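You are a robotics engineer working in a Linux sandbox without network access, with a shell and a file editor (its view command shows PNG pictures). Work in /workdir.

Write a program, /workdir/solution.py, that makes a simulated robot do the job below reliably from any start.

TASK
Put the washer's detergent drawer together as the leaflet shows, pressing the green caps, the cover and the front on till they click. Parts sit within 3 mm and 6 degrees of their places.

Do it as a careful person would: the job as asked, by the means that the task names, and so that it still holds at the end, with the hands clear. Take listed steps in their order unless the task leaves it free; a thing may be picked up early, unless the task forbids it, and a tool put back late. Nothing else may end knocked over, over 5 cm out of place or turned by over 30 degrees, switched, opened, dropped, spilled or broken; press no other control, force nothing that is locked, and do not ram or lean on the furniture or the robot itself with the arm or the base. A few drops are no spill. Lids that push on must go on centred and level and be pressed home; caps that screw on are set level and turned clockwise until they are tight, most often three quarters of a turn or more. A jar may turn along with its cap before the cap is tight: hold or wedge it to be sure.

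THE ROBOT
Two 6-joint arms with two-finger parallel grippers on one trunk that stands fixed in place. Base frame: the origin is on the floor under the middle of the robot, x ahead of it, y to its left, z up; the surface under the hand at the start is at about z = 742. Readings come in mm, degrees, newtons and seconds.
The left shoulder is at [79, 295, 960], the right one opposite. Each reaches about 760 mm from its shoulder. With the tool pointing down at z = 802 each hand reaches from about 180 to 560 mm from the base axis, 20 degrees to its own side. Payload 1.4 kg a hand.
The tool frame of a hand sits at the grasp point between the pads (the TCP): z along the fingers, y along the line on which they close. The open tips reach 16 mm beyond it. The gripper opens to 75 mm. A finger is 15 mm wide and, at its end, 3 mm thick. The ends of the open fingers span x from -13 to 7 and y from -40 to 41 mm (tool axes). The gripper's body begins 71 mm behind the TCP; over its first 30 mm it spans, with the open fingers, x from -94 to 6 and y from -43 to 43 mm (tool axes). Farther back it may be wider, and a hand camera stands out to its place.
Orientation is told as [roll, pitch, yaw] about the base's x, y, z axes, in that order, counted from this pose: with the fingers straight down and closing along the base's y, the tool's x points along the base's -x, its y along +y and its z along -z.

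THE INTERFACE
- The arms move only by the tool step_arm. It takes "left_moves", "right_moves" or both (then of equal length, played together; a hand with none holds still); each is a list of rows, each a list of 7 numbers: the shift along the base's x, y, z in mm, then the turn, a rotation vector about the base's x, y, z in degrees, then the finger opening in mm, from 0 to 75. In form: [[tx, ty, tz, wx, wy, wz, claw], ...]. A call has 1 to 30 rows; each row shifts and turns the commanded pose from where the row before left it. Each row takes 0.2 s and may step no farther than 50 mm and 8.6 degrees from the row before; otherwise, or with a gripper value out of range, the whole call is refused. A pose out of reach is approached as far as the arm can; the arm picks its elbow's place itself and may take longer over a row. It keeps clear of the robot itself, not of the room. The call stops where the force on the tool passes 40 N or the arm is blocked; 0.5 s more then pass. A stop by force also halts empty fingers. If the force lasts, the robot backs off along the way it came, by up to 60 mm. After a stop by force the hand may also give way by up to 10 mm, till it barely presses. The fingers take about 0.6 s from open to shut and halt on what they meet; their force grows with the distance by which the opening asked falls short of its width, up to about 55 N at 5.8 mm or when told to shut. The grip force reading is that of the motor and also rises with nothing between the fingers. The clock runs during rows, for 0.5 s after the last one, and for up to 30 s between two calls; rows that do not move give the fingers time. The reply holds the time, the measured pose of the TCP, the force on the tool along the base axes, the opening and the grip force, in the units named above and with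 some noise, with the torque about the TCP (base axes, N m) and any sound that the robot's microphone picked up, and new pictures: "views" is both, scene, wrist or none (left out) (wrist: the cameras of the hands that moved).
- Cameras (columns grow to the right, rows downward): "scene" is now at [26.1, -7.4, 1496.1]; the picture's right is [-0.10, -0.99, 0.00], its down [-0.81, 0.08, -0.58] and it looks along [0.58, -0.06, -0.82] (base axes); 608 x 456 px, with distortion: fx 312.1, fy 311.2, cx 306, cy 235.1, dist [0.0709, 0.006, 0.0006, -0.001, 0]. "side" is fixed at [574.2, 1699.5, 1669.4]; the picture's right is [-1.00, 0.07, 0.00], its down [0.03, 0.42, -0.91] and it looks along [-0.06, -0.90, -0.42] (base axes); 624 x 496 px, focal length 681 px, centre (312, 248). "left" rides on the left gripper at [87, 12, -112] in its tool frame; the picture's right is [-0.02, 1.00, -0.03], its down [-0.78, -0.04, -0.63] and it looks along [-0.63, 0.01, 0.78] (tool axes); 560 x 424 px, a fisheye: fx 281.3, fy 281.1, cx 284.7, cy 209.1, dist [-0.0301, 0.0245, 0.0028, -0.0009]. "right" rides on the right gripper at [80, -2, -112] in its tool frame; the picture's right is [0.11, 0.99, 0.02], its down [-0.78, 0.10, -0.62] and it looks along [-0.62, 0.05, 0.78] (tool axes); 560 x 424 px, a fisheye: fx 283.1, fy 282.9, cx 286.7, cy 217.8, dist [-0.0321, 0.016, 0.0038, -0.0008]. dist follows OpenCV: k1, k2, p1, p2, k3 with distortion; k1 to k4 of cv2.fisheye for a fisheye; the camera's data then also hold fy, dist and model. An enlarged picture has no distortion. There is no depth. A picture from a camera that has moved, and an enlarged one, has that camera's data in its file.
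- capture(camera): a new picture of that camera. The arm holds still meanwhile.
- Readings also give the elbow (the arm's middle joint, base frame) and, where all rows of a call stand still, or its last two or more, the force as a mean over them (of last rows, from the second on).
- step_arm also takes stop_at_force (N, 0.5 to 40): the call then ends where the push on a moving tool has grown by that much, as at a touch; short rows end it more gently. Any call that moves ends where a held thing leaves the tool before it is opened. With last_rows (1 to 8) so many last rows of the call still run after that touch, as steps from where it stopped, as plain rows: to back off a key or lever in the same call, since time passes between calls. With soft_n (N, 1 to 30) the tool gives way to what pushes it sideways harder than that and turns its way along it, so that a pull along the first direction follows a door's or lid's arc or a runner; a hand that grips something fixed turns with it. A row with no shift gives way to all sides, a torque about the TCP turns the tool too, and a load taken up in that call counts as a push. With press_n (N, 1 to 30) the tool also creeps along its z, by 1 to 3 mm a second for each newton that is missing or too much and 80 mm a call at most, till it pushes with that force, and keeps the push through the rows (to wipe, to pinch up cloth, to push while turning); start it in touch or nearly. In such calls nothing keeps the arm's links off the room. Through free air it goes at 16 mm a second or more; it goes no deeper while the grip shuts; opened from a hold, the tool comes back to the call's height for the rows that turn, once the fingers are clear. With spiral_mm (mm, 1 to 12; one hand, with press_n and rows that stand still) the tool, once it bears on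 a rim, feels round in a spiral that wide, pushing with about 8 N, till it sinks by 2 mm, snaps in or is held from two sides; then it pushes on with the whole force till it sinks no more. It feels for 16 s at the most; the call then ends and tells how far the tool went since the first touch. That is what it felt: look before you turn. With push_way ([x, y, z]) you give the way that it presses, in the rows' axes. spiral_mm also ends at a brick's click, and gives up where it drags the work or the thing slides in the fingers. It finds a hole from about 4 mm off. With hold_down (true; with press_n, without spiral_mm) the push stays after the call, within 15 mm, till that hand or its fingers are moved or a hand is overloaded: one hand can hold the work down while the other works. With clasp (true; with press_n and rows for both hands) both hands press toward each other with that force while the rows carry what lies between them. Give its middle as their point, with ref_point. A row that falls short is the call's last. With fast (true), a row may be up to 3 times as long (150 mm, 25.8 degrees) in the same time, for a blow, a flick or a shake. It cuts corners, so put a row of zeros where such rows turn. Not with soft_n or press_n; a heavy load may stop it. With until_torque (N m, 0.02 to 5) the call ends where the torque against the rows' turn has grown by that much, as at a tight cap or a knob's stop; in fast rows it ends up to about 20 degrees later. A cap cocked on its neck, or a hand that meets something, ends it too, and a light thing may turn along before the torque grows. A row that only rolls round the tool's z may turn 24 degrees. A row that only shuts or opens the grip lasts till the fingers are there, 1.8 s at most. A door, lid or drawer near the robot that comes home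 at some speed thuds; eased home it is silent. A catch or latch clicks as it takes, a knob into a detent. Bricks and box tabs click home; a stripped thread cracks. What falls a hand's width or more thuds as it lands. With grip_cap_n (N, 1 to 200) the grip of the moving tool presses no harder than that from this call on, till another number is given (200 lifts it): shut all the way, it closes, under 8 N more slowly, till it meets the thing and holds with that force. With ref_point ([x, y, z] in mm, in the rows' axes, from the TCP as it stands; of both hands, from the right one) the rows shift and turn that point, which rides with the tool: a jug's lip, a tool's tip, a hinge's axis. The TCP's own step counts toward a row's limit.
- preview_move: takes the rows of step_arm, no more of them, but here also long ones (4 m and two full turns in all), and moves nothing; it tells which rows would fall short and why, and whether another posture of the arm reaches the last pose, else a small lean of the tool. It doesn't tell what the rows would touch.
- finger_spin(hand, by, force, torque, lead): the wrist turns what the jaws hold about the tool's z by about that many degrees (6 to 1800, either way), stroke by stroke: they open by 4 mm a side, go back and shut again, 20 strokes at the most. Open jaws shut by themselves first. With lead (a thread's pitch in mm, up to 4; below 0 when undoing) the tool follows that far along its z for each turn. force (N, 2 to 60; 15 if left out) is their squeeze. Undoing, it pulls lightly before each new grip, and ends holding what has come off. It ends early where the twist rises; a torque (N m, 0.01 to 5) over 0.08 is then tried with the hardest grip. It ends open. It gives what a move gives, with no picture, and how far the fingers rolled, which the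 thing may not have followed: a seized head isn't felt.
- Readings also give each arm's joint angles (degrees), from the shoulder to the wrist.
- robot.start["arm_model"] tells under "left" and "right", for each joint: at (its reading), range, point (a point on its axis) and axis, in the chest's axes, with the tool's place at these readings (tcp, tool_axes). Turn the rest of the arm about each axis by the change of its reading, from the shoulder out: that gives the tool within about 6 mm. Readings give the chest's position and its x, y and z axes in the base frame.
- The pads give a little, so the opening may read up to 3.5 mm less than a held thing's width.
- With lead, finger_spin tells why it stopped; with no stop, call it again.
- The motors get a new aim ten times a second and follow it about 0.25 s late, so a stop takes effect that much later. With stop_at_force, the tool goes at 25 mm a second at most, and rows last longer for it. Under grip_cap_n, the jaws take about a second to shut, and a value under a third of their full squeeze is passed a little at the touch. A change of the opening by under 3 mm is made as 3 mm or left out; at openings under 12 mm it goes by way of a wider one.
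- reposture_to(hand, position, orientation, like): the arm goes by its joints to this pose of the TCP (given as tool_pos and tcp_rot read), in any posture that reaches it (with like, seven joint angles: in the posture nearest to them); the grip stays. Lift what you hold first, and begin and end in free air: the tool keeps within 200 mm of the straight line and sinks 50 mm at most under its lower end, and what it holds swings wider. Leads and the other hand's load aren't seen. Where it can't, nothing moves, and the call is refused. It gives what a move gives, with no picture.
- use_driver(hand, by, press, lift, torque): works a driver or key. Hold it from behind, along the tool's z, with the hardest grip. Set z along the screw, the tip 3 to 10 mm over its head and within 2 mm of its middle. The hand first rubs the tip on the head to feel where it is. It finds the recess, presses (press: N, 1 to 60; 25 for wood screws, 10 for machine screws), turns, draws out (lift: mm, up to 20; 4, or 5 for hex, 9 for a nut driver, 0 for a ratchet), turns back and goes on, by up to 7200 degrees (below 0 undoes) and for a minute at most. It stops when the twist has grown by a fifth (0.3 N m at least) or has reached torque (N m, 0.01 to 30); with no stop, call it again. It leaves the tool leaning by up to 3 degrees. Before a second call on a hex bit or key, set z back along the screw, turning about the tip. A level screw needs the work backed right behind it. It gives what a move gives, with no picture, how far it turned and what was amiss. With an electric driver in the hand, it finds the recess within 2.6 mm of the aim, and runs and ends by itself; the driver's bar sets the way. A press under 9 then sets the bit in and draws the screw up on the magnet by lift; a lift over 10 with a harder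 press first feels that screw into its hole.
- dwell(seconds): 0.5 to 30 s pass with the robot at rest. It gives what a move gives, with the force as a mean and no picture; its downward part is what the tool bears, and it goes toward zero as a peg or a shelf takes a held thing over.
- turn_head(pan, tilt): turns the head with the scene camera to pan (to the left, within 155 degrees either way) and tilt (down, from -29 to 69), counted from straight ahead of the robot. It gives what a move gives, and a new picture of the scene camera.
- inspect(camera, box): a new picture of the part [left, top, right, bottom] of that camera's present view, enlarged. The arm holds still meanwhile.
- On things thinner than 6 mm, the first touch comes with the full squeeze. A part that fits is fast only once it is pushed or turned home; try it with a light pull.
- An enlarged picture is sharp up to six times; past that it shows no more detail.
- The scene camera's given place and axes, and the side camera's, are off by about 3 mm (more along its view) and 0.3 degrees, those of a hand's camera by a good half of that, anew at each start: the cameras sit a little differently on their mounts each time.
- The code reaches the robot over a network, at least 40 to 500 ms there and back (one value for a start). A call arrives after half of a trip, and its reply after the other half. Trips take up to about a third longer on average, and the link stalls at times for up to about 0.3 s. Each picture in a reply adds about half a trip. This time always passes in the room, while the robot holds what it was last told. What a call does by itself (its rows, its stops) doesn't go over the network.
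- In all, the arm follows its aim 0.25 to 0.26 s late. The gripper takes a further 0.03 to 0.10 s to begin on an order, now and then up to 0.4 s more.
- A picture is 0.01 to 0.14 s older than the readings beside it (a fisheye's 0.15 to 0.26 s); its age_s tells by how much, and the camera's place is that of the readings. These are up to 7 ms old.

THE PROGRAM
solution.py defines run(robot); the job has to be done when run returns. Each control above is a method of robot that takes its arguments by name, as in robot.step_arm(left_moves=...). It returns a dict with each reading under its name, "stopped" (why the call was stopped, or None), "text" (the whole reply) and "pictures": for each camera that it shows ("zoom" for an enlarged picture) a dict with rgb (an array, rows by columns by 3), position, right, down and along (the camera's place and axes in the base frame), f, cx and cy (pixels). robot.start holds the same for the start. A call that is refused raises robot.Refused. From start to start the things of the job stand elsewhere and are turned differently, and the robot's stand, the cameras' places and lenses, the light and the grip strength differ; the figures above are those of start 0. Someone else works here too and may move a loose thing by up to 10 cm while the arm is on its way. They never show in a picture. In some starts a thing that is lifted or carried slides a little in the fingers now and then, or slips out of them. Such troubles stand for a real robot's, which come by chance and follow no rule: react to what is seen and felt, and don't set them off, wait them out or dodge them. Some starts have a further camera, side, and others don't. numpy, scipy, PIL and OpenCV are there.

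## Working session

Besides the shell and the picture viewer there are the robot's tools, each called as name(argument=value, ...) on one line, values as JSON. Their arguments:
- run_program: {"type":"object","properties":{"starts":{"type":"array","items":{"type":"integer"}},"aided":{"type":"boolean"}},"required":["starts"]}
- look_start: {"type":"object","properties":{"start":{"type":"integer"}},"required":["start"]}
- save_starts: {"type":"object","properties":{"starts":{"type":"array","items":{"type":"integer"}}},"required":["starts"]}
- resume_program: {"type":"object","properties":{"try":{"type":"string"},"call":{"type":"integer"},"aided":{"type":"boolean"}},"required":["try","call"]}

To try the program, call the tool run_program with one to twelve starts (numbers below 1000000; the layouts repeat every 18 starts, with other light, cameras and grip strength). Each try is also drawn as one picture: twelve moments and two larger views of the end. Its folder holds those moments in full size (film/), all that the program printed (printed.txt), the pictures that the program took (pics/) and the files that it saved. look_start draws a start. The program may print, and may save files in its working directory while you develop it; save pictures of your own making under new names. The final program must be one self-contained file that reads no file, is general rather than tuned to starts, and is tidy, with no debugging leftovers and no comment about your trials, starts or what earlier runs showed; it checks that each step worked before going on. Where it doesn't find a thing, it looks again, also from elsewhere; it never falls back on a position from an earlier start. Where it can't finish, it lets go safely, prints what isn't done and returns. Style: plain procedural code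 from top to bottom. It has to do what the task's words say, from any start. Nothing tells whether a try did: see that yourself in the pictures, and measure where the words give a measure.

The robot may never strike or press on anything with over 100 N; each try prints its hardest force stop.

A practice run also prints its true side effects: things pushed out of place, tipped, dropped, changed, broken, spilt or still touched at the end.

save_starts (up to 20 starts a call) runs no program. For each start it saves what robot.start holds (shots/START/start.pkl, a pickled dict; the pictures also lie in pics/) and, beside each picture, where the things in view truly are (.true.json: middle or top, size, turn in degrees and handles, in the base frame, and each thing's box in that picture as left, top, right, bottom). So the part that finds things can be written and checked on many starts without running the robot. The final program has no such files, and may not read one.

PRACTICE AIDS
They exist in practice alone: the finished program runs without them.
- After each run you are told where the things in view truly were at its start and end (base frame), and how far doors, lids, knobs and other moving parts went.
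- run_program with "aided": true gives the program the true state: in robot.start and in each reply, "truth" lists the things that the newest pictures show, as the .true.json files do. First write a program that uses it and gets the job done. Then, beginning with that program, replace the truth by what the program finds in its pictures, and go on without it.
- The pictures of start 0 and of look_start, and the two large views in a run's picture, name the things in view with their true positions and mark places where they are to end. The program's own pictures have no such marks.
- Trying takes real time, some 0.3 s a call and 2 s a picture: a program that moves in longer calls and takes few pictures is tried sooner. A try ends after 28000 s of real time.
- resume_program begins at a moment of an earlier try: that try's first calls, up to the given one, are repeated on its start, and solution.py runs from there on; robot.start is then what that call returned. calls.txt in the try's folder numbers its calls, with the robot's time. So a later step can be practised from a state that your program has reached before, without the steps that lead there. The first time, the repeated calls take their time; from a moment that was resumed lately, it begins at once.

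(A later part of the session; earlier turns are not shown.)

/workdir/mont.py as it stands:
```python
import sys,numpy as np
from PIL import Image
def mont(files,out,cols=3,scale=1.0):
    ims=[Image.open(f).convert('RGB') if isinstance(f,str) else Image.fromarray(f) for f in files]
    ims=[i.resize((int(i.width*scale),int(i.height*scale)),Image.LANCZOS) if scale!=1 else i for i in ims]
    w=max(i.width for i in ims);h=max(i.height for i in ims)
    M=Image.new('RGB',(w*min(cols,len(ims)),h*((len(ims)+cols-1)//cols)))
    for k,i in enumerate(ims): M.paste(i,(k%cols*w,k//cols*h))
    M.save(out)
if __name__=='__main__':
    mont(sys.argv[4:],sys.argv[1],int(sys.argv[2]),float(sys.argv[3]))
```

View /workdir/pics/a.png

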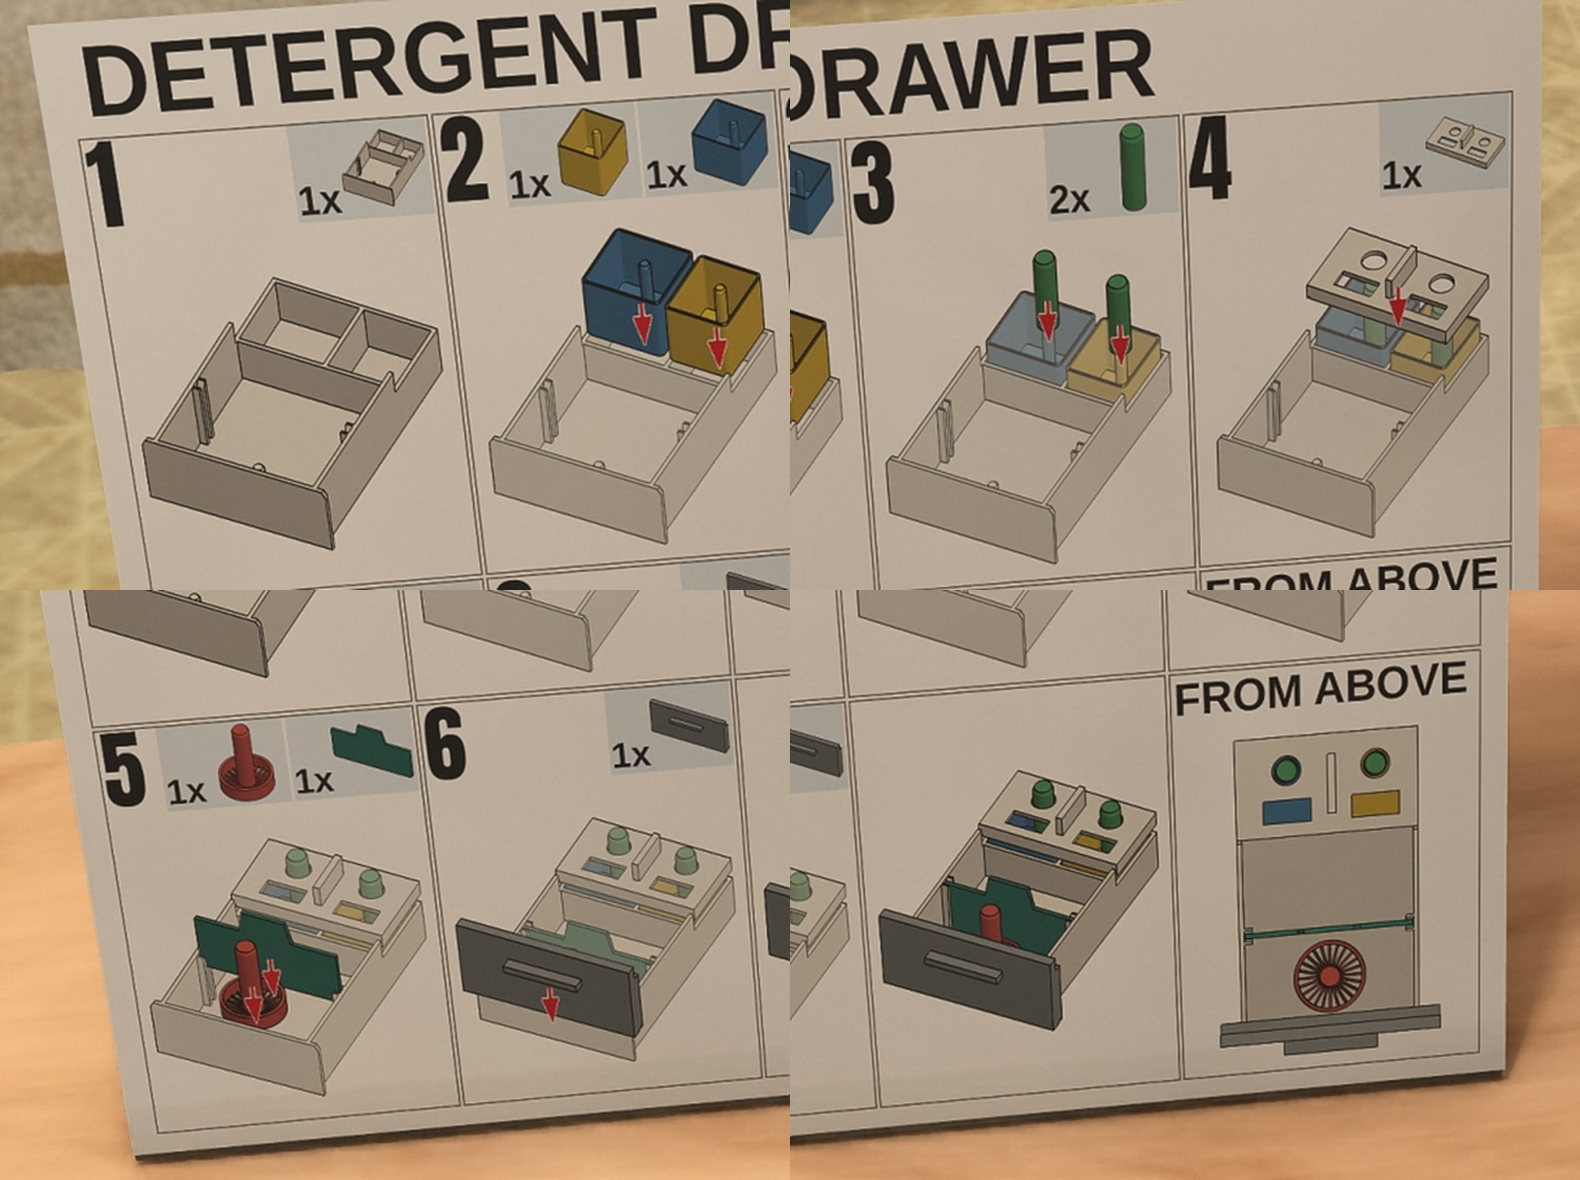

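View /workdir/pics/b.png

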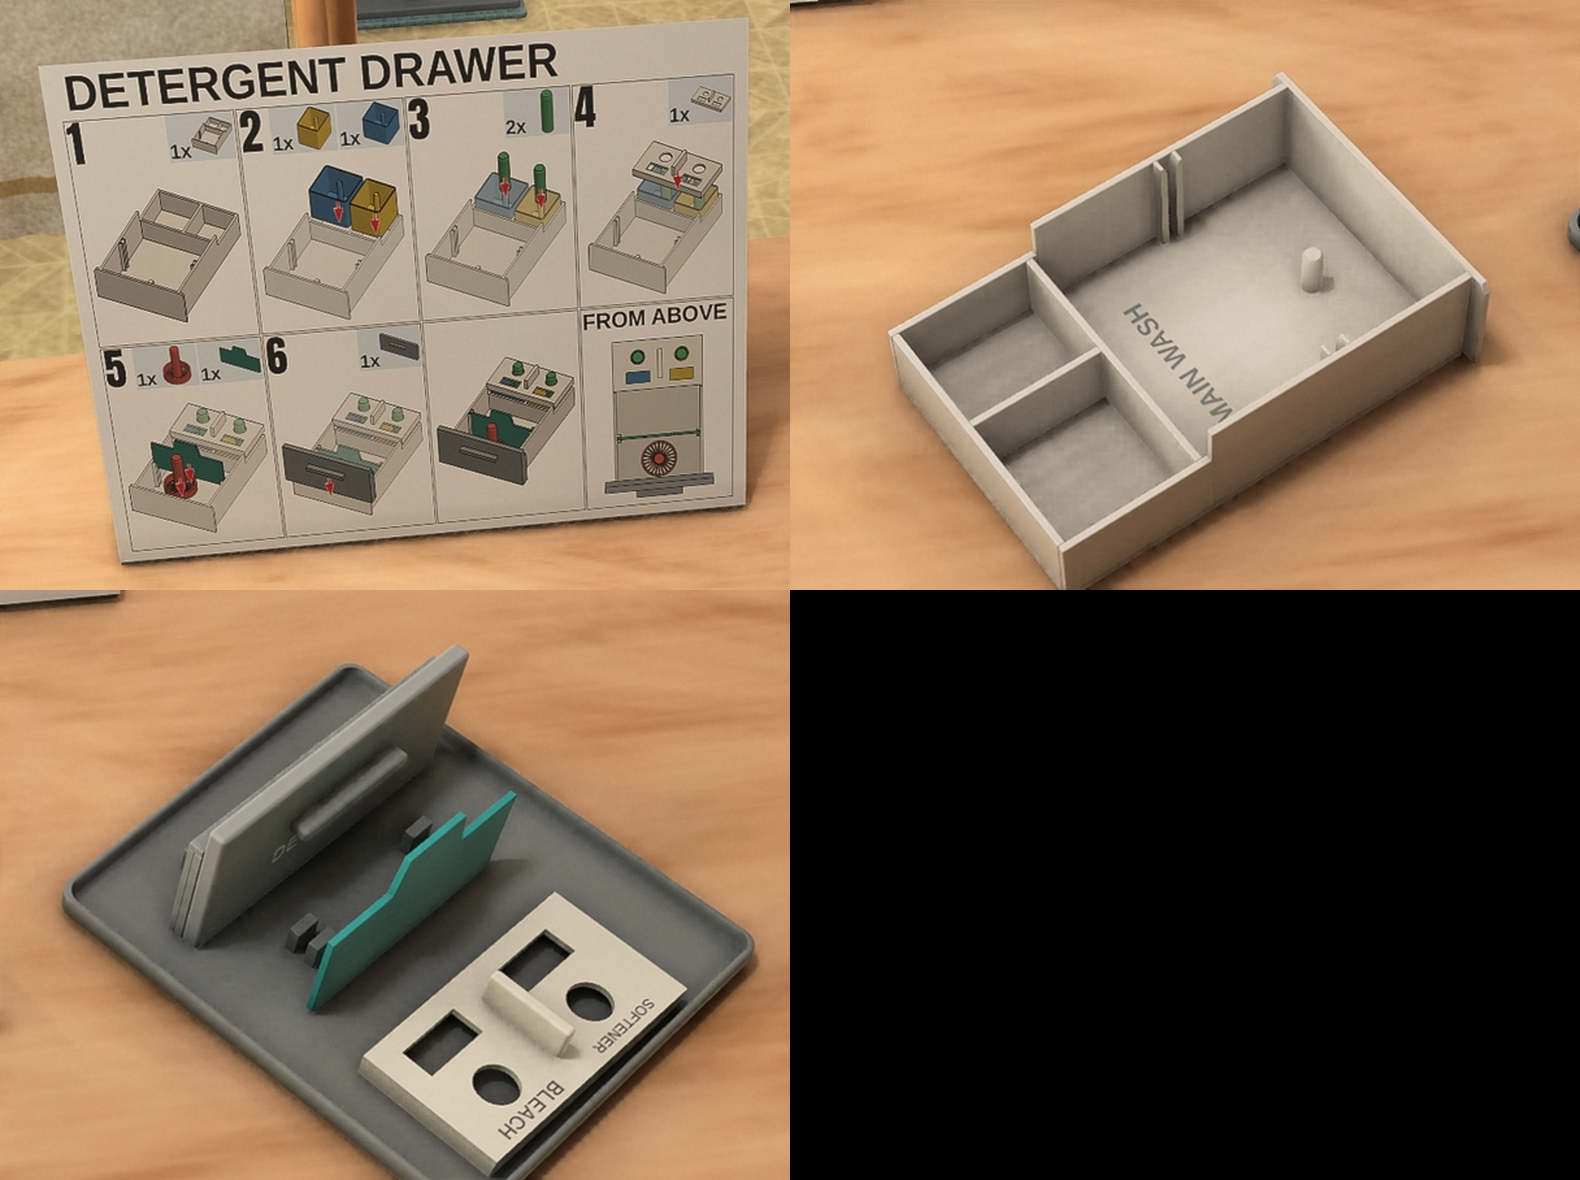

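View /workdir/runs/003_start0/film.png

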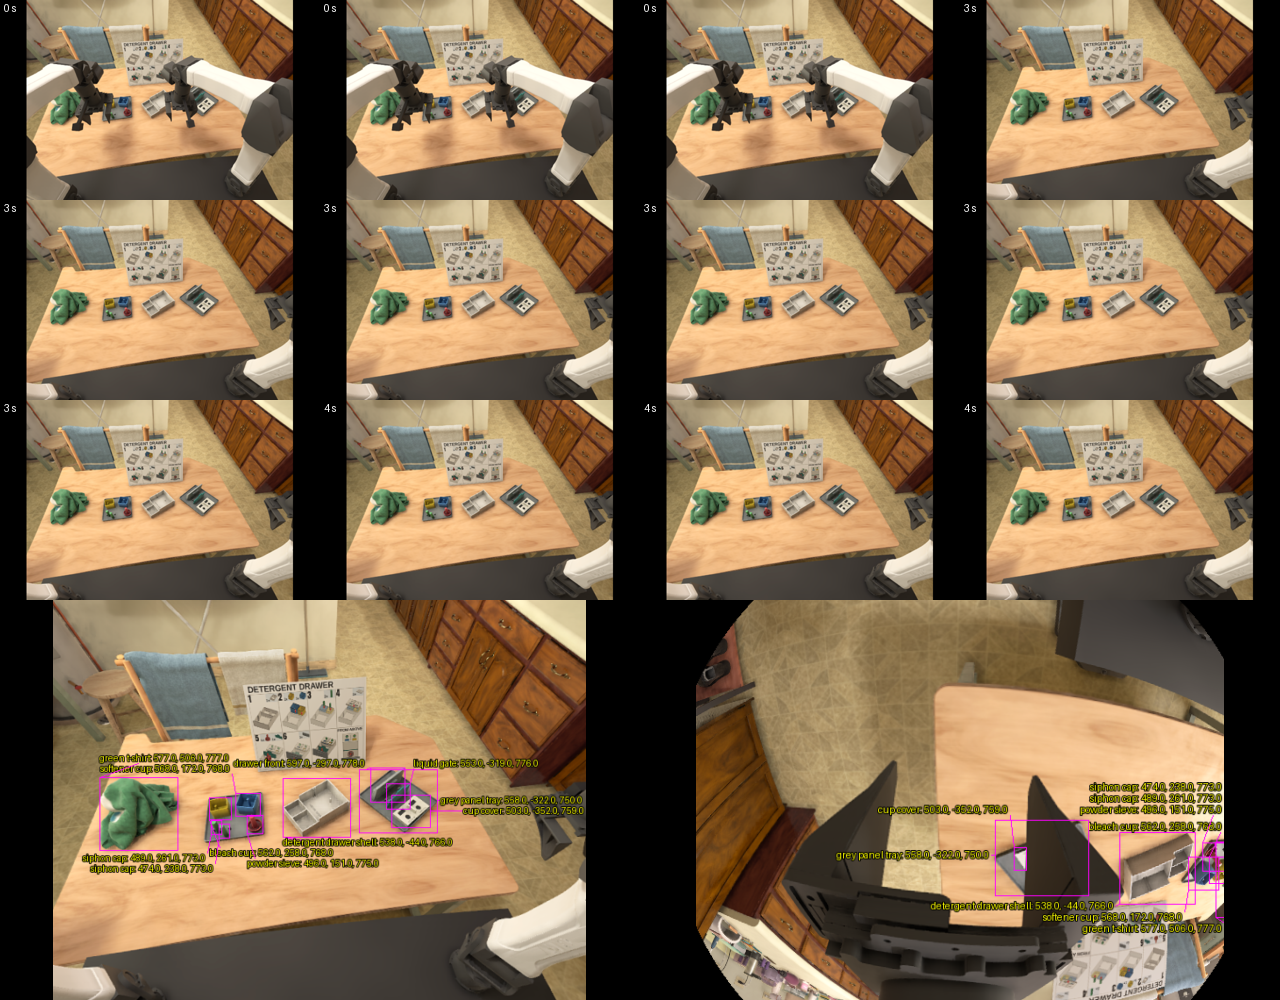

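```bash
cd /workdir && cat > solution.py <<'EOF'
import numpy as np, cv2, pickle, json, os, time
def proj(p, P):
    R=np.array([p['right'],p['down'],p['along']]); q=(np.atleast_2d(P)-p['position'])@R.T
    K=np.array([[p['f'],0,p['cx']],[0,p.get('fy',p['f']),p['cy']],[0,0,1]])
    uv,_=cv2.projectPoints(q.reshape(-1,1,3),np.zeros(3),np.zeros(3),K,np.array(p.get('dist',np.zeros(5))))
    return uv.reshape(-1,2)
def run(robot):
    s=robot.start
    T={}
    def add(r):
        for t in r.get('truth',[]): T[(t['name'],tuple(t['centre']))]=t
    add(s)
    L=np.array([200,520,980])-s['left_tool_pos']; R=np.array([200,-520,980])-s['right_tool_pos']
    n=14
    r=robot.step_arm(left_moves=[list(L/n)+[0,0,0,75]]*n,right_moves=[list(R/n)+[0,0,0,75]]*n)
    r=robot.turn_head(pan=0,tilt=55); add(r)
    p=r['pictures']['scene']
    def get(n): return np.array([t['centre'] for t in T.values() if t['name'] in n])
    sh=get(['detergent drawer shell']).mean(0)
    cups=get(['softener cup','bleach cup','powder sieve','siphon cap'])
    pan=get(['cup cover','drawer front'])
    for c,w in ((sh,52),((cups.max(0)+cups.min(0))/2,52),(pan.mean(0),52),(sh+[230,-20,110],110)):
        u,v=proj(p,c)[0]
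        add(robot.inspect(camera='scene',box=[int(u-w),int(v-w*.75),int(u-w)+2*w,int(v-w*.75)+int(1.5*w)]))
    json.dump(list(T.values()),open('truth.json','w'))
    t=time.time(); a=np.random.rand(1500,1500); a@a
    print(os.cpu_count(),round(time.time()-t,2))
EOF
```

```text
(no output)
```

run_program(starts=[18,19,20,21,22,23,24,25,26,27,28,29], aided=true)

```text
start 18: the program ran to its end; ended at 5 s after 6 calls; force stops 0; side effects: none; picture: runs/004_start18/film.png
truly, at the start (base frame, mm): detergent drawer shell middle [538.0, -44.0, 766.0], turned 30.0 degrees; softener cup middle [568.0, 172.0, 768.0], turned -103.0 degrees; bleach cup middle [562.0, 258.0, 768.0], turned 11.0 degrees; liquid gate middle [553.0, -319.0, 776.0], turned 126.0 degrees; powder sieve middle [496.0, 151.0, 775.0], turned 165.0 degrees; siphon cap middle [489.0, 261.0, 773.0], turned -180.0 degrees; siphon cap middle [474.0, 238.0, 773.0], turned 101.0 degrees; cup cover middle [503.0, -352.0, 759.0], turned 126.0 degrees; drawer front middle [597.0, -297.0, 778.0], turned -54.0 degrees; green t-shirt middle [577.0, 506.0, 777.0], its own corners (two of the hem, then the upper outer ends) [[497.0, 507.0, 745.0], [572.0, 529.0, 743.0], [599.0, 408.0, 743.0], [514.0, 576.0, 745.0]], the middle of its top edge [672.0, 458.0, 744.0], 17% lying open; grey panel tray middle [558.0, -322.0, 750.0], turned -53.0 degrees; grey cup tray middle [542.0, 215.0, 751.0], turned -87.0 degrees
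truly, at the end (base frame, mm): detergent drawer shell middle [538.0, -44.0, 766.0], turned 30.0 degrees; softener cup middle [568.0, 172.0, 768.0], turned -103.0 degrees; bleach cup middle [562.0, 258.0, 768.0], turned 11.0 degrees; liquid gate middle [553.0, -319.0, 776.0], turned 126.0 degrees; powder sieve middle [496.0, 151.0, 775.0], turned 165.0 degrees; siphon cap middle [489.0, 261.0, 773.0], turned -180.0 degrees; siphon cap middle [474.0, 238.0, 773.0], turned 101.0 degrees; cup cover middle [503.0, -352.0, 759.0], turned 126.0 degrees; drawer front middle [597.0, -297.0, 778.0], turned -54.0 degrees; green t-shirt middle [577.0, 506.0, 777.0], its own corners (two of the hem, then the upper outer ends) [[497.0, 507.0, 745.0], [572.0, 529.0, 743.0], [599.0, 408.0, 743.0], [514.0, 576.0, 745.0]], the middle of its top edge [672.0, 458.0, 744.0], 17% lying open
2 0.16

start 19: the program ran to its end; ended at 6 s after 6 calls; force stops 0; side effects: none; picture: runs/004_start19/film.png
truly, at the start (base frame, mm): detergent drawer shell middle [543.0, -11.0, 766.0], turned 74.0 degrees; softener cup middle [537.0, 239.0, 768.0], turned 80.0 degrees; bleach cup middle [536.0, 327.0, 768.0], turned 63.0 degrees; liquid gate middle [604.0, -218.0, 776.0], turned 87.0 degrees; powder sieve middle [453.0, 220.0, 775.0], turned 11.0 degrees; siphon cap middle [450.0, 331.0, 773.0], turned -39.0 degrees; siphon cap middle [486.0, 290.0, 773.0], turned -72.0 degrees; cup cover middle [547.0, -208.0, 759.0], turned 96.0 degrees; drawer front middle [653.0, -220.0, 778.0], turned -93.0 degrees; green t-shirt middle [573.0, 569.0, 777.0], its own corners (two of the hem, then the upper outer ends) [[493.0, 569.0, 745.0], [567.0, 591.0, 743.0],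 [596.0, 471.0, 742.0], [509.0, 638.0, 744.0]], the middle of its top edge [669.0, 522.0, 743.0], 17% lying open; grey panel tray middle [586.0, -217.0, 749.0], turned -93.0 degrees
truly, at the end (base frame, mm): detergent drawer shell middle [543.0, -11.0, 766.0], turned 74.0 degrees; softener cup middle [537.0, 239.0, 768.0], turned 80.0 degrees; bleach cup middle [536.0, 327.0, 768.0], turned 63.0 degrees; liquid gate middle [604.0, -218.0, 776.0], turned 87.0 degrees; powder sieve middle [453.0, 220.0, 775.0], turned 11.0 degrees; siphon cap middle [450.0, 331.0, 773.0], turned -39.0 degrees; siphon cap middle [486.0, 290.0, 773.0], turned -72.0 degrees; cup cover middle [547.0, -208.0, 759.0], turned 96.0 degrees; drawer front middle [653.0, -220.0, 778.0], turned -93.0 degrees; green t-shirt middle [573.0, 569.0, 777.0], its own corners (two of the hem, then the upper outer ends) [[493.0, 569.0, 745.0], [567.0, 591.0, 743.0], [596.0, 471.0, 742.0], [509.0, 638.0, 744.0]], the middle of its top edge [669.0, 522.0, 743.0], 17% lying open
2 0.13

start 20: the program ran to its end; ended at 7 s after 6 calls; force stops 0; side effects: none; picture: runs/004_start20/film.png
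truly, at the start (base frame, mm): detergent drawer shell middle [548.0, 109.0, 773.0], turned 92.0 degrees; softener cup middle [511.0, 271.0, 775.0], turned 155.0 degrees; bleach cup middle [487.0, 357.0, 775.0], turned -140.0 degrees; liquid gate middle [467.0, -189.0, 783.0], turned 91.0 degrees; powder sieve middle [439.0, 246.0, 782.0], turned -169.0 degrees; siphon cap middle [405.0, 376.0, 780.0], turned 52.0 degrees; siphon cap middle [430.0, 338.0, 780.0], turned 59.0 degrees; cup cover middle [394.0, -208.0, 766.0], turned 97.0 degrees; drawer front middle [496.0, -188.0, 785.0], turned -84.0 degrees; grey cup tray middle [474.0, 307.0, 758.0], turned -86.0 degrees; grey panel tray middle [450.0, -189.0, 757.0], turned -89.0 degrees
truly, at the end (base frame, mm): detergent drawer shell middle [548.0, 109.0, 773.0], turned 92.0 degrees; softener cup middle [511.0, 271.0, 775.0], turned 155.0 degrees; bleach cup middle [487.0, 357.0, 775.0], turned -140.0 degrees; liquid gate middle [467.0, -189.0, 783.0], turned 91.0 degrees; powder sieve middle [439.0, 246.0, 782.0], turned -169.0 degrees; siphon cap middle [405.0, 376.0, 780.0], turned 52.0 degrees; siphon cap middle [430.0, 338.0, 780.0], turned 59.0 degrees; cup cover middle [394.0, -208.0, 766.0], turned 97.0 degrees; drawer front middle [496.0, -188.0, 785.0], turned -84.0 degrees; grey cup tray middle [474.0, 307.0, 758.0], turned -86.0 degrees; green t-shirt middle [544.0, 634.0, 784.0], its own corners (two of the hem, then the upper outer ends) [[464.0, 640.0, 752.0], [540.0, 656.0, 751.0], [559.0, 535.0, 750.0], [486.0, 707.0, 752.0]], the middle of its top edge [636.0, 579.0, 751.0], 17% lying open
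2 0.13

start 21: the program ran to its end; ended at 6 s after 6 calls; force stops 0; side effects: none; picture: runs/004_start21/film.png
truly, at the start (base frame, mm): detergent drawer shell middle [607.0, -43.0, 766.0], turned -99.0 degrees; softener cup middle [510.0, 245.0, 768.0], turned 85.0 degrees; bleach cup middle [556.0, 309.0, 768.0], turned -122.0 degrees; liquid gate middle [565.0, -257.0, 776.0], turned -61.0 degrees; powder sieve middle [444.0, 260.0, 775.0], turned 31.0 degrees; siphon cap middle [474.0, 362.0, 773.0], turned 141.0 degrees; siphon cap middle [463.0, 296.0, 773.0], turned -51.0 degrees; cup cover middle [522.0, -284.0, 759.0], turned -69.0 degrees; drawer front middle [633.0, -268.0, 778.0], turned -82.0 degrees; green t-shirt middle [584.0, 598.0, 777.0], its own corners (two of the hem, then the upper outer ends) [[503.0, 600.0, 745.0], [578.0, 620.0, 744.0], [605.0, 500.0, 743.0], [522.0, 668.0, 745.0]], the middle of its top edge [679.0, 549.0, 744.0], 17% lying open; grey cup tray middle [507.0, 275.0, 751.0], turned -110.0 degrees; grey panel tray middle [569.0, -277.0, 750.0], turned -82.0 degrees
truly, at the end (base frame, mm): detergent drawer shell middle [607.0, -43.0, 766.0], turned -99.0 degrees; softener cup middle [510.0, 245.0, 768.0], turned 85.0 degrees; bleach cup middle [556.0, 309.0, 768.0], turned -122.0 degrees; liquid gate middle [565.0, -257.0, 776.0], turned -61.0 degrees; powder sieve middle [444.0, 260.0, 775.0], turned 31.0 degrees; siphon cap middle [474.0, 362.0, 773.0], turned 141.0 degrees; siphon cap middle [463.0, 296.0, 773.0], turned -51.0 degrees; cup cover middle [522.0, -284.0, 759.0], turned -69.0 degrees; drawer front middle [633.0, -268.0, 778.0], turned -82.0 degrees; green t-shirt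 middle [584.0, 598.0, 777.0], its own corners (two of the hem, then the upper outer ends) [[503.0, 600.0, 745.0], [578.0, 620.0, 744.0], [605.0, 500.0, 743.0], [522.0, 668.0, 745.0]], the middle of its top edge [679.0, 549.0, 744.0], 17% lying open
2 0.13

start 22: the program ran to its end; ended at 7 s after 6 calls; force stops 0; side effects: none; picture: runs/004_start22/film.png
truly, at the start (base frame, mm): detergent drawer shell middle [506.0, 29.0, 758.0], turned 96.0 degrees; softener cup middle [539.0, 174.0, 760.0], turned 96.0 degrees; bleach cup middle [559.0, 257.0, 760.0], turned 24.0 degrees; liquid gate middle [602.0, -226.0, 767.0], turned -106.0 degrees; powder sieve middle [469.0, 180.0, 766.0], turned 34.0 degrees; siphon cap middle [468.0, 295.0, 764.0], turned -68.0 degrees; siphon cap middle [481.0, 245.0, 764.0], turned -134.0 degrees; cup cover middle [530.0, -243.0, 750.0], turned 96.0 degrees; drawer front middle [649.0, -218.0, 769.0], turned -80.0 degrees; grey cup tray middle [517.0, 217.0, 742.0], turned -92.0 degrees; green t-shirt middle [518.0, 544.0, 768.0], its own corners (two of the hem, then the upper outer ends) [[438.0, 541.0, 736.0], [512.0, 566.0, 735.0], [546.0, 448.0, 734.0], [452.0, 610.0, 736.0]], the middle of its top edge [616.0, 501.0, 735.0], 17% lying open; grey panel tray middle [584.0, -229.0, 741.0], turned -80.0 degrees
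truly, at the end (base frame, mm): detergent drawer shell middle [506.0, 29.0, 758.0], turned 96.0 degrees; softener cup middle [539.0, 174.0, 760.0], turned 96.0 degrees; bleach cup middle [559.0, 257.0, 760.0], turned 24.0 degrees; liquid gate middle [602.0, -226.0, 767.0], turned -106.0 degrees; powder sieve middle [469.0, 180.0, 766.0], turned 34.0 degrees; siphon cap middle [468.0, 295.0, 764.0], turned -68.0 degrees; siphon cap middle [481.0, 245.0, 764.0], turned -134.0 degrees; cup cover middle [530.0, -243.0, 750.0], turned 96.0 degrees; drawer front middle [649.0, -218.0, 769.0], turned -80.0 degrees; green t-shirt middle [518.0, 544.0, 768.0], its own corners (two of the hem, then the upper outer ends) [[438.0, 541.0, 736.0], [512.0, 566.0, 735.0], [546.0, 448.0, 734.0], [452.0, 610.0, 736.0]], the middle of its top edge [616.0, 501.0, 735.0], 17% lying open; carousel arm middle [326.0, 526.0, 570.0], turned -86.0 degrees; carousel arm middle [359.0, 528.0, 570.0], turned -86.0 degrees; carousel arm middle [392.0, 530.0, 570.0], turned -86.0 degrees
2 0.13

start 23: the program ran to its end; ended at 5 s after 6 calls; force stops 0; side effects: none; picture: runs/004_start23/film.png
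truly, at the start (base frame, mm): detergent drawer shell middle [538.0, 49.0, 760.0], turned -180.0 degrees; softener cup middle [510.0, 285.0, 762.0], turned -169.0 degrees; bleach cup middle [491.0, 354.0, 762.0], turned -81.0 degrees; liquid gate middle [537.0, -191.0, 769.0], turned 81.0 degrees; powder sieve middle [451.0, 257.0, 768.0], turned -14.0 degrees; siphon cap middle [427.0, 337.0, 766.0], turned -82.0 degrees; siphon cap middle [429.0, 296.0, 766.0], turned -133.0 degrees; cup cover middle [446.0, -174.0, 752.0], turned 84.0 degrees; drawer front middle [568.0, -197.0, 771.0], turned -92.0 degrees; grey cup tray middle [484.0, 312.0, 744.0], turned -76.0 degrees; grey panel tray middle [504.0, -195.0, 743.0], turned -92.0 degrees
truly, at the end (base frame, mm): detergent drawer shell middle [538.0, 49.0, 760.0], turned -180.0 degrees; softener cup middle [510.0, 285.0, 762.0], turned -169.0 degrees; bleach cup middle [491.0, 354.0, 762.0], turned -81.0 degrees; liquid gate middle [537.0, -191.0, 769.0], turned 81.0 degrees; powder sieve middle [451.0, 257.0, 768.0], turned -14.0 degrees; siphon cap middle [427.0, 337.0, 766.0], turned -82.0 degrees; siphon cap middle [429.0, 296.0, 766.0], turned -133.0 degrees; cup cover middle [446.0, -174.0, 752.0], turned 84.0 degrees; drawer front middle [568.0, -197.0, 771.0], turned -92.0 degrees; green t-shirt middle [549.0, 604.0, 771.0], its own corners (two of the hem, then the upper outer ends) [[469.0, 608.0, 739.0], [544.0, 626.0, 737.0], [567.0, 505.0, 737.0], [489.0, 676.0, 739.0]], the middle of its top edge [642.0, 551.0, 737.0], 17% lying open; grey cup tray middle [484.0, 312.0, 744.0], turned -76.0 degrees
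2 0.17

start 24: the program ran to its end; ended at 6 s after 6 calls; force stops 0; side effects: none; picture: runs/004_start24/film.png
truly, at the start (base frame, mm): detergent drawer shell middle [531.0, 60.0, 760.0], turned -173.0 degrees; softener cup middle [578.0, 233.0, 762.0], turned 108.0 degrees; bleach cup middle [539.0, 298.0, 762.0], turned -10.0 degrees; liquid gate middle [487.0, -186.0, 770.0], turned 89.0 degrees; powder sieve middle [482.0, 208.0, 769.0], turned -85.0 degrees; siphon cap middle [457.0, 308.0, 767.0], turned -163.0 degrees; siphon cap middle [477.0, 254.0, 767.0], turned 179.0 degrees; cup cover middle [435.0, -208.0, 753.0], turned 97.0 degrees; drawer front middle [548.0, -188.0, 772.0], turned -91.0 degrees; grey panel tray middle [483.0, -187.0, 744.0], turned -91.0 degrees; green t-shirt middle [590.0, 607.0, 771.0], its own corners (two of the hem, then the upper outer ends) [[511.0, 615.0, 739.0], [587.0, 629.0, 738.0], [604.0, 507.0, 737.0], [534.0, 682.0, 739.0]], the middle of its top edge [681.0, 550.0, 738.0], 17% lying open; grey cup tray middle [526.0, 270.0, 745.0], turned -81.0 degrees
truly, at the end (base frame, mm): detergent drawer shell middle [531.0, 60.0, 760.0], turned -173.0 degrees; softener cup middle [578.0, 233.0, 762.0], turned 108.0 degrees; bleach cup middle [539.0, 298.0, 762.0], turned -10.0 degrees; liquid gate middle [487.0, -186.0, 770.0], turned 89.0 degrees; powder sieve middle [482.0, 208.0, 769.0], turned -85.0 degrees; siphon cap middle [457.0, 308.0, 767.0], turned -163.0 degrees; siphon cap middle [477.0, 254.0, 767.0], turned 179.0 degrees; cup cover middle [435.0, -208.0, 753.0], turned 97.0 degrees; drawer front middle [548.0, -188.0, 772.0], turned -91.0 degrees; green t-shirt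 middle [590.0, 607.0, 771.0], its own corners (two of the hem, then the upper outer ends) [[511.0, 615.0, 739.0], [587.0, 629.0, 738.0], [604.0, 507.0, 737.0], [534.0, 682.0, 739.0]], the middle of its top edge [681.0, 550.0, 738.0], 17% lying open
2 0.13

start 25: the program ran to its end; ended at 8 s after 6 calls; force stops 0; side effects: none; picture: runs/004_start25/film.png
truly, at the start (base frame, mm): detergent drawer shell middle [535.0, 68.0, 763.0], turned -7.0 degrees; softener cup middle [547.0, 233.0, 765.0], turned 0.0 degrees; bleach cup middle [572.0, 313.0, 765.0], turned -18.0 degrees; liquid gate middle [552.0, -184.0, 773.0], turned 102.0 degrees; powder sieve middle [463.0, 263.0, 772.0], turned 58.0 degrees; siphon cap middle [493.0, 356.0, 770.0], turned -1.0 degrees; siphon cap middle [464.0, 322.0, 770.0], turned 26.0 degrees; cup cover middle [499.0, -194.0, 756.0], turned 101.0 degrees; drawer front middle [611.0, -182.0, 775.0], turned -76.0 degrees; green t-shirt middle [551.0, 604.0, 774.0], its own corners (two of the hem, then the upper outer ends) [[471.0, 605.0, 742.0], [546.0, 626.0, 740.0], [572.0, 506.0, 740.0], [489.0, 674.0, 741.0]], the middle of its top edge [646.0, 555.0, 740.0], 17% lying open; grey panel tray middle [547.0, -198.0, 746.0], turned -76.0 degrees
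truly, at the end (base frame, mm): detergent drawer shell middle [535.0, 68.0, 763.0], turned -7.0 degrees; softener cup middle [547.0, 233.0, 765.0], turned 0.0 degrees; bleach cup middle [572.0, 313.0, 765.0], turned -18.0 degrees; liquid gate middle [552.0, -184.0, 773.0], turned 102.0 degrees; powder sieve middle [463.0, 263.0, 772.0], turned 58.0 degrees; siphon cap middle [493.0, 356.0, 770.0], turned -1.0 degrees; siphon cap middle [464.0, 322.0, 770.0], turned 26.0 degrees; cup cover middle [499.0, -194.0, 756.0], turned 101.0 degrees; drawer front middle [611.0, -182.0, 775.0], turned -76.0 degrees; green t-shirt middle [551.0, 604.0, 774.0], its own corners (two of the hem, then the upper outer ends) [[471.0, 605.0, 742.0], [546.0, 626.0, 740.0], [572.0, 506.0, 740.0], [489.0, 674.0, 741.0]], the middle of its top edge [646.0, 555.0, 740.0], 17% lying open
2 0.13

start 26: the program ran to its end; ended at 8 s after 6 calls; force stops 0; side effects: none; picture: runs/004_start26/film.png
truly, at the start (base frame, mm): detergent drawer shell middle [517.0, 34.0, 772.0], turned 179.0 degrees; softener cup middle [571.0, 203.0, 774.0], turned -101.0 degrees; bleach cup middle [588.0, 284.0, 774.0], turned -91.0 degrees; liquid gate middle [605.0, -202.0, 782.0], turned -69.0 degrees; powder sieve middle [490.0, 202.0, 781.0], turned -1.0 degrees; siphon cap middle [503.0, 332.0, 779.0], turned -151.0 degrees; siphon cap middle [517.0, 267.0, 779.0], turned -116.0 degrees; cup cover middle [544.0, -207.0, 765.0], turned -81.0 degrees; drawer front middle [659.0, -218.0, 784.0], turned -96.0 degrees; grey cup tray middle [541.0, 255.0, 757.0], turned -95.0 degrees; grey panel tray middle [593.0, -212.0, 756.0], turned -96.0 degrees; green t-shirt middle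 [537.0, 585.0, 783.0], its own corners (two of the hem, then the upper outer ends) [[457.0, 580.0, 751.0], [530.0, 606.0, 749.0], [566.0, 489.0, 749.0], [469.0, 649.0, 750.0]], the middle of its top edge [635.0, 543.0, 749.0], 17% lying open
truly, at the end (base frame, mm): detergent drawer shell middle [517.0, 34.0, 772.0], turned 179.0 degrees; softener cup middle [571.0, 203.0, 774.0], turned -101.0 degrees; bleach cup middle [588.0, 284.0, 774.0], turned -91.0 degrees; liquid gate middle [605.0, -202.0, 782.0], turned -69.0 degrees; powder sieve middle [490.0, 202.0, 781.0], turned -1.0 degrees; siphon cap middle [503.0, 332.0, 779.0], turned -151.0 degrees; siphon cap middle [517.0, 267.0, 779.0], turned -116.0 degrees; cup cover middle [544.0, -207.0, 765.0], turned -81.0 degrees; drawer front middle [659.0, -218.0, 784.0], turned -96.0 degrees; green t-shirt middle [537.0, 585.0, 783.0], its own corners (two of the hem, then the upper outer ends) [[457.0, 580.0, 751.0], [530.0, 606.0, 749.0], [566.0, 489.0, 749.0], [469.0, 649.0, 750.0]], the middle of its top edge [635.0, 543.0, 749.0], 17% lying open
2 0.11

start 27: the program ran to its end; ended at 6 s after 6 calls; force stops 0; side effects: none; picture: runs/004_start27/film.png
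truly, at the start (base frame, mm): detergent drawer shell middle [518.0, -97.0, 770.0], turned -7.0 degrees; softener cup middle [538.0, 125.0, 772.0], turned 168.0 degrees; bleach cup middle [552.0, 205.0, 772.0], turned -173.0 degrees; liquid gate middle [459.0, -352.0, 779.0], turned 86.0 degrees; powder sieve middle [473.0, 140.0, 779.0], turned 72.0 degrees; siphon cap middle [487.0, 225.0, 776.0], turned -47.0 degrees; siphon cap middle [494.0, 194.0, 776.0], turned -178.0 degrees; cup cover middle [391.0, -365.0, 763.0], turned 78.0 degrees; drawer front middle [506.0, -355.0, 781.0], turned -94.0 degrees; grey panel tray middle [442.0, -351.0, 754.0], turned -94.0 degrees; green t-shirt middle [607.0, 503.0, 782.0], its own corners (two of the hem, then the upper outer ends) [[528.0, 516.0, 750.0], [605.0, 525.0, 748.0], [613.0, 402.0, 747.0], [556.0, 581.0, 749.0]], the middle of its top edge [693.0, 439.0, 748.0], 17% lying open; grey cup tray middle [517.0, 184.0, 755.0], turned -105.0 degrees
truly, at the end (base frame, mm): detergent drawer shell middle [518.0, -97.0, 770.0], turned -7.0 degrees; softener cup middle [538.0, 125.0, 772.0], turned 168.0 degrees; bleach cup middle [552.0, 205.0, 772.0], turned -173.0 degrees; liquid gate middle [459.0, -352.0, 779.0], turned 86.0 degrees; powder sieve middle [473.0, 140.0, 779.0], turned 72.0 degrees; siphon cap middle [487.0, 225.0, 776.0], turned -47.0 degrees; siphon cap middle [494.0, 194.0, 776.0], turned -178.0 degrees; cup cover middle [391.0, -365.0, 763.0], turned 78.0 degrees; drawer front middle [506.0, -355.0, 781.0], turned -94.0 degrees; grey panel tray middle [442.0, -351.0, 754.0], turned -94.0 degrees
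2 0.13

start 28: the program ran to its end; ended at 8 s after 6 calls; force stops 0; side effects: none; picture: runs/004_start28/film.png
truly, at the start (base frame, mm): detergent drawer shell middle [562.0, 140.0, 773.0], turned -96.0 degrees; softener cup middle [561.0, 347.0, 775.0], turned 37.0 degrees; bleach cup middle [518.0, 413.0, 775.0], turned 75.0 degrees; liquid gate middle [558.0, -79.0, 783.0], turned 105.0 degrees; powder sieve middle [485.0, 299.0, 782.0], turned -21.0 degrees; siphon cap middle [426.0, 407.0, 780.0], turned -86.0 degrees; siphon cap middle [482.0, 356.0, 780.0], turned 105.0 degrees; cup cover middle [500.0, -116.0, 765.0], turned 97.0 degrees; drawer front middle [605.0, -67.0, 785.0], turned -75.0 degrees; grey cup tray middle [512.0, 367.0, 757.0], turned -73.0 degrees; grey panel tray middle [540.0, -84.0, 756.0], turned -75.0 degrees
truly, at the end (base frame, mm): detergent drawer shell middle [562.0, 140.0, 773.0], turned -96.0 degrees; softener cup middle [561.0, 347.0, 775.0], turned 37.0 degrees; bleach cup middle [518.0, 413.0, 775.0], turned 75.0 degrees; liquid gate middle [558.0, -79.0, 783.0], turned 105.0 degrees; powder sieve middle [485.0, 299.0, 782.0], turned -21.0 degrees; siphon cap middle [426.0, 407.0, 780.0], turned -86.0 degrees; siphon cap middle [482.0, 356.0, 780.0], turned 105.0 degrees; cup cover middle [500.0, -116.0, 765.0], turned 97.0 degrees; drawer front middle [605.0, -67.0, 785.0], turned -75.0 degrees; grey cup tray middle [512.0, 367.0, 757.0], turned -73.0 degrees; green t-shirt middle [535.0, 670.0, 783.0], its own corners (two of the hem, then the upper outer ends) [[455.0, 671.0, 751.0], [530.0, 692.0, 749.0], [556.0, 572.0, 749.0], [473.0, 740.0, 751.0]], the middle of its top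 edge [630.0, 621.0, 749.0], 17% lying open
2 0.12

start 29: the program ran to its end; ended at 6 s after 6 calls; force stops 0; side effects: none; picture: runs/004_start29/film.png
truly, at the start (base frame, mm): detergent drawer shell middle [454.0, 86.0, 757.0], turned 144.0 degrees; softener cup middle [526.0, 249.0, 759.0], turned -143.0 degrees; bleach cup middle [566.0, 324.0, 759.0], turned -154.0 degrees; liquid gate middle [505.0, -183.0, 767.0], turned 31.0 degrees; powder sieve middle [457.0, 278.0, 766.0], turned -97.0 degrees; siphon cap middle [490.0, 352.0, 764.0], turned -102.0 degrees; siphon cap middle [476.0, 326.0, 764.0], turned -69.0 degrees; cup cover middle [489.0, -122.0, 750.0], turned -167.0 degrees; drawer front middle [530.0, -224.0, 769.0], turned -149.0 degrees; grey cup tray middle [515.0, 298.0, 742.0], turned -106.0 degrees; grey panel tray middle [496.0, -169.0, 741.0], turned -149.0 degrees
truly, at the end (base frame, mm): detergent drawer shell middle [454.0, 86.0, 757.0], turned 144.0 degrees; softener cup middle [526.0, 249.0, 759.0], turned -143.0 degrees; bleach cup middle [566.0, 324.0, 759.0], turned -154.0 degrees; liquid gate middle [505.0, -183.0, 767.0], turned 31.0 degrees; powder sieve middle [457.0, 278.0, 766.0], turned -97.0 degrees; siphon cap middle [490.0, 352.0, 764.0], turned -102.0 degrees; siphon cap middle [476.0, 326.0, 764.0], turned -69.0 degrees; cup cover middle [489.0, -122.0, 750.0], turned -167.0 degrees; drawer front middle [530.0, -224.0, 769.0], turned -149.0 degrees; grey cup tray middle [515.0, 298.0, 742.0], turned -106.0 degrees
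2 0.18
```

```bash
cd /workdir; ls runs runs/*start18
```

```text
runs:
002_start1
003_start0
004_start18
004_start19
004_start20
004_start21
004_start22
004_start23
004_start24
004_start25
004_start26
004_start27
004_start28
004_start29

runs/004_start18:
calls.txt
film
film.png
pics
printed.txt
solution.py
truth.json
```

```bash
cd /workdir && ls runs/004_start18/pics; python3 mont.py pics/a.png 4 0.7 runs/004_start*/pics/006_zoom.png; python3 mont.py pics/b.png 3 1 $(ls runs/004_start*/pics/004_zoom.png | head -6)
```

```text
000_left.json
000_left.png
000_right.json
000_right.png
000_scene.json
000_scene.png
000_side.json
000_side.png
002_scene.json
002_scene.png
003_zoom.json
003_zoom.png
004_zoom.json
004_zoom.png
005_zoom.json
005_zoom.png
006_zoom.json
006_zoom.png
```

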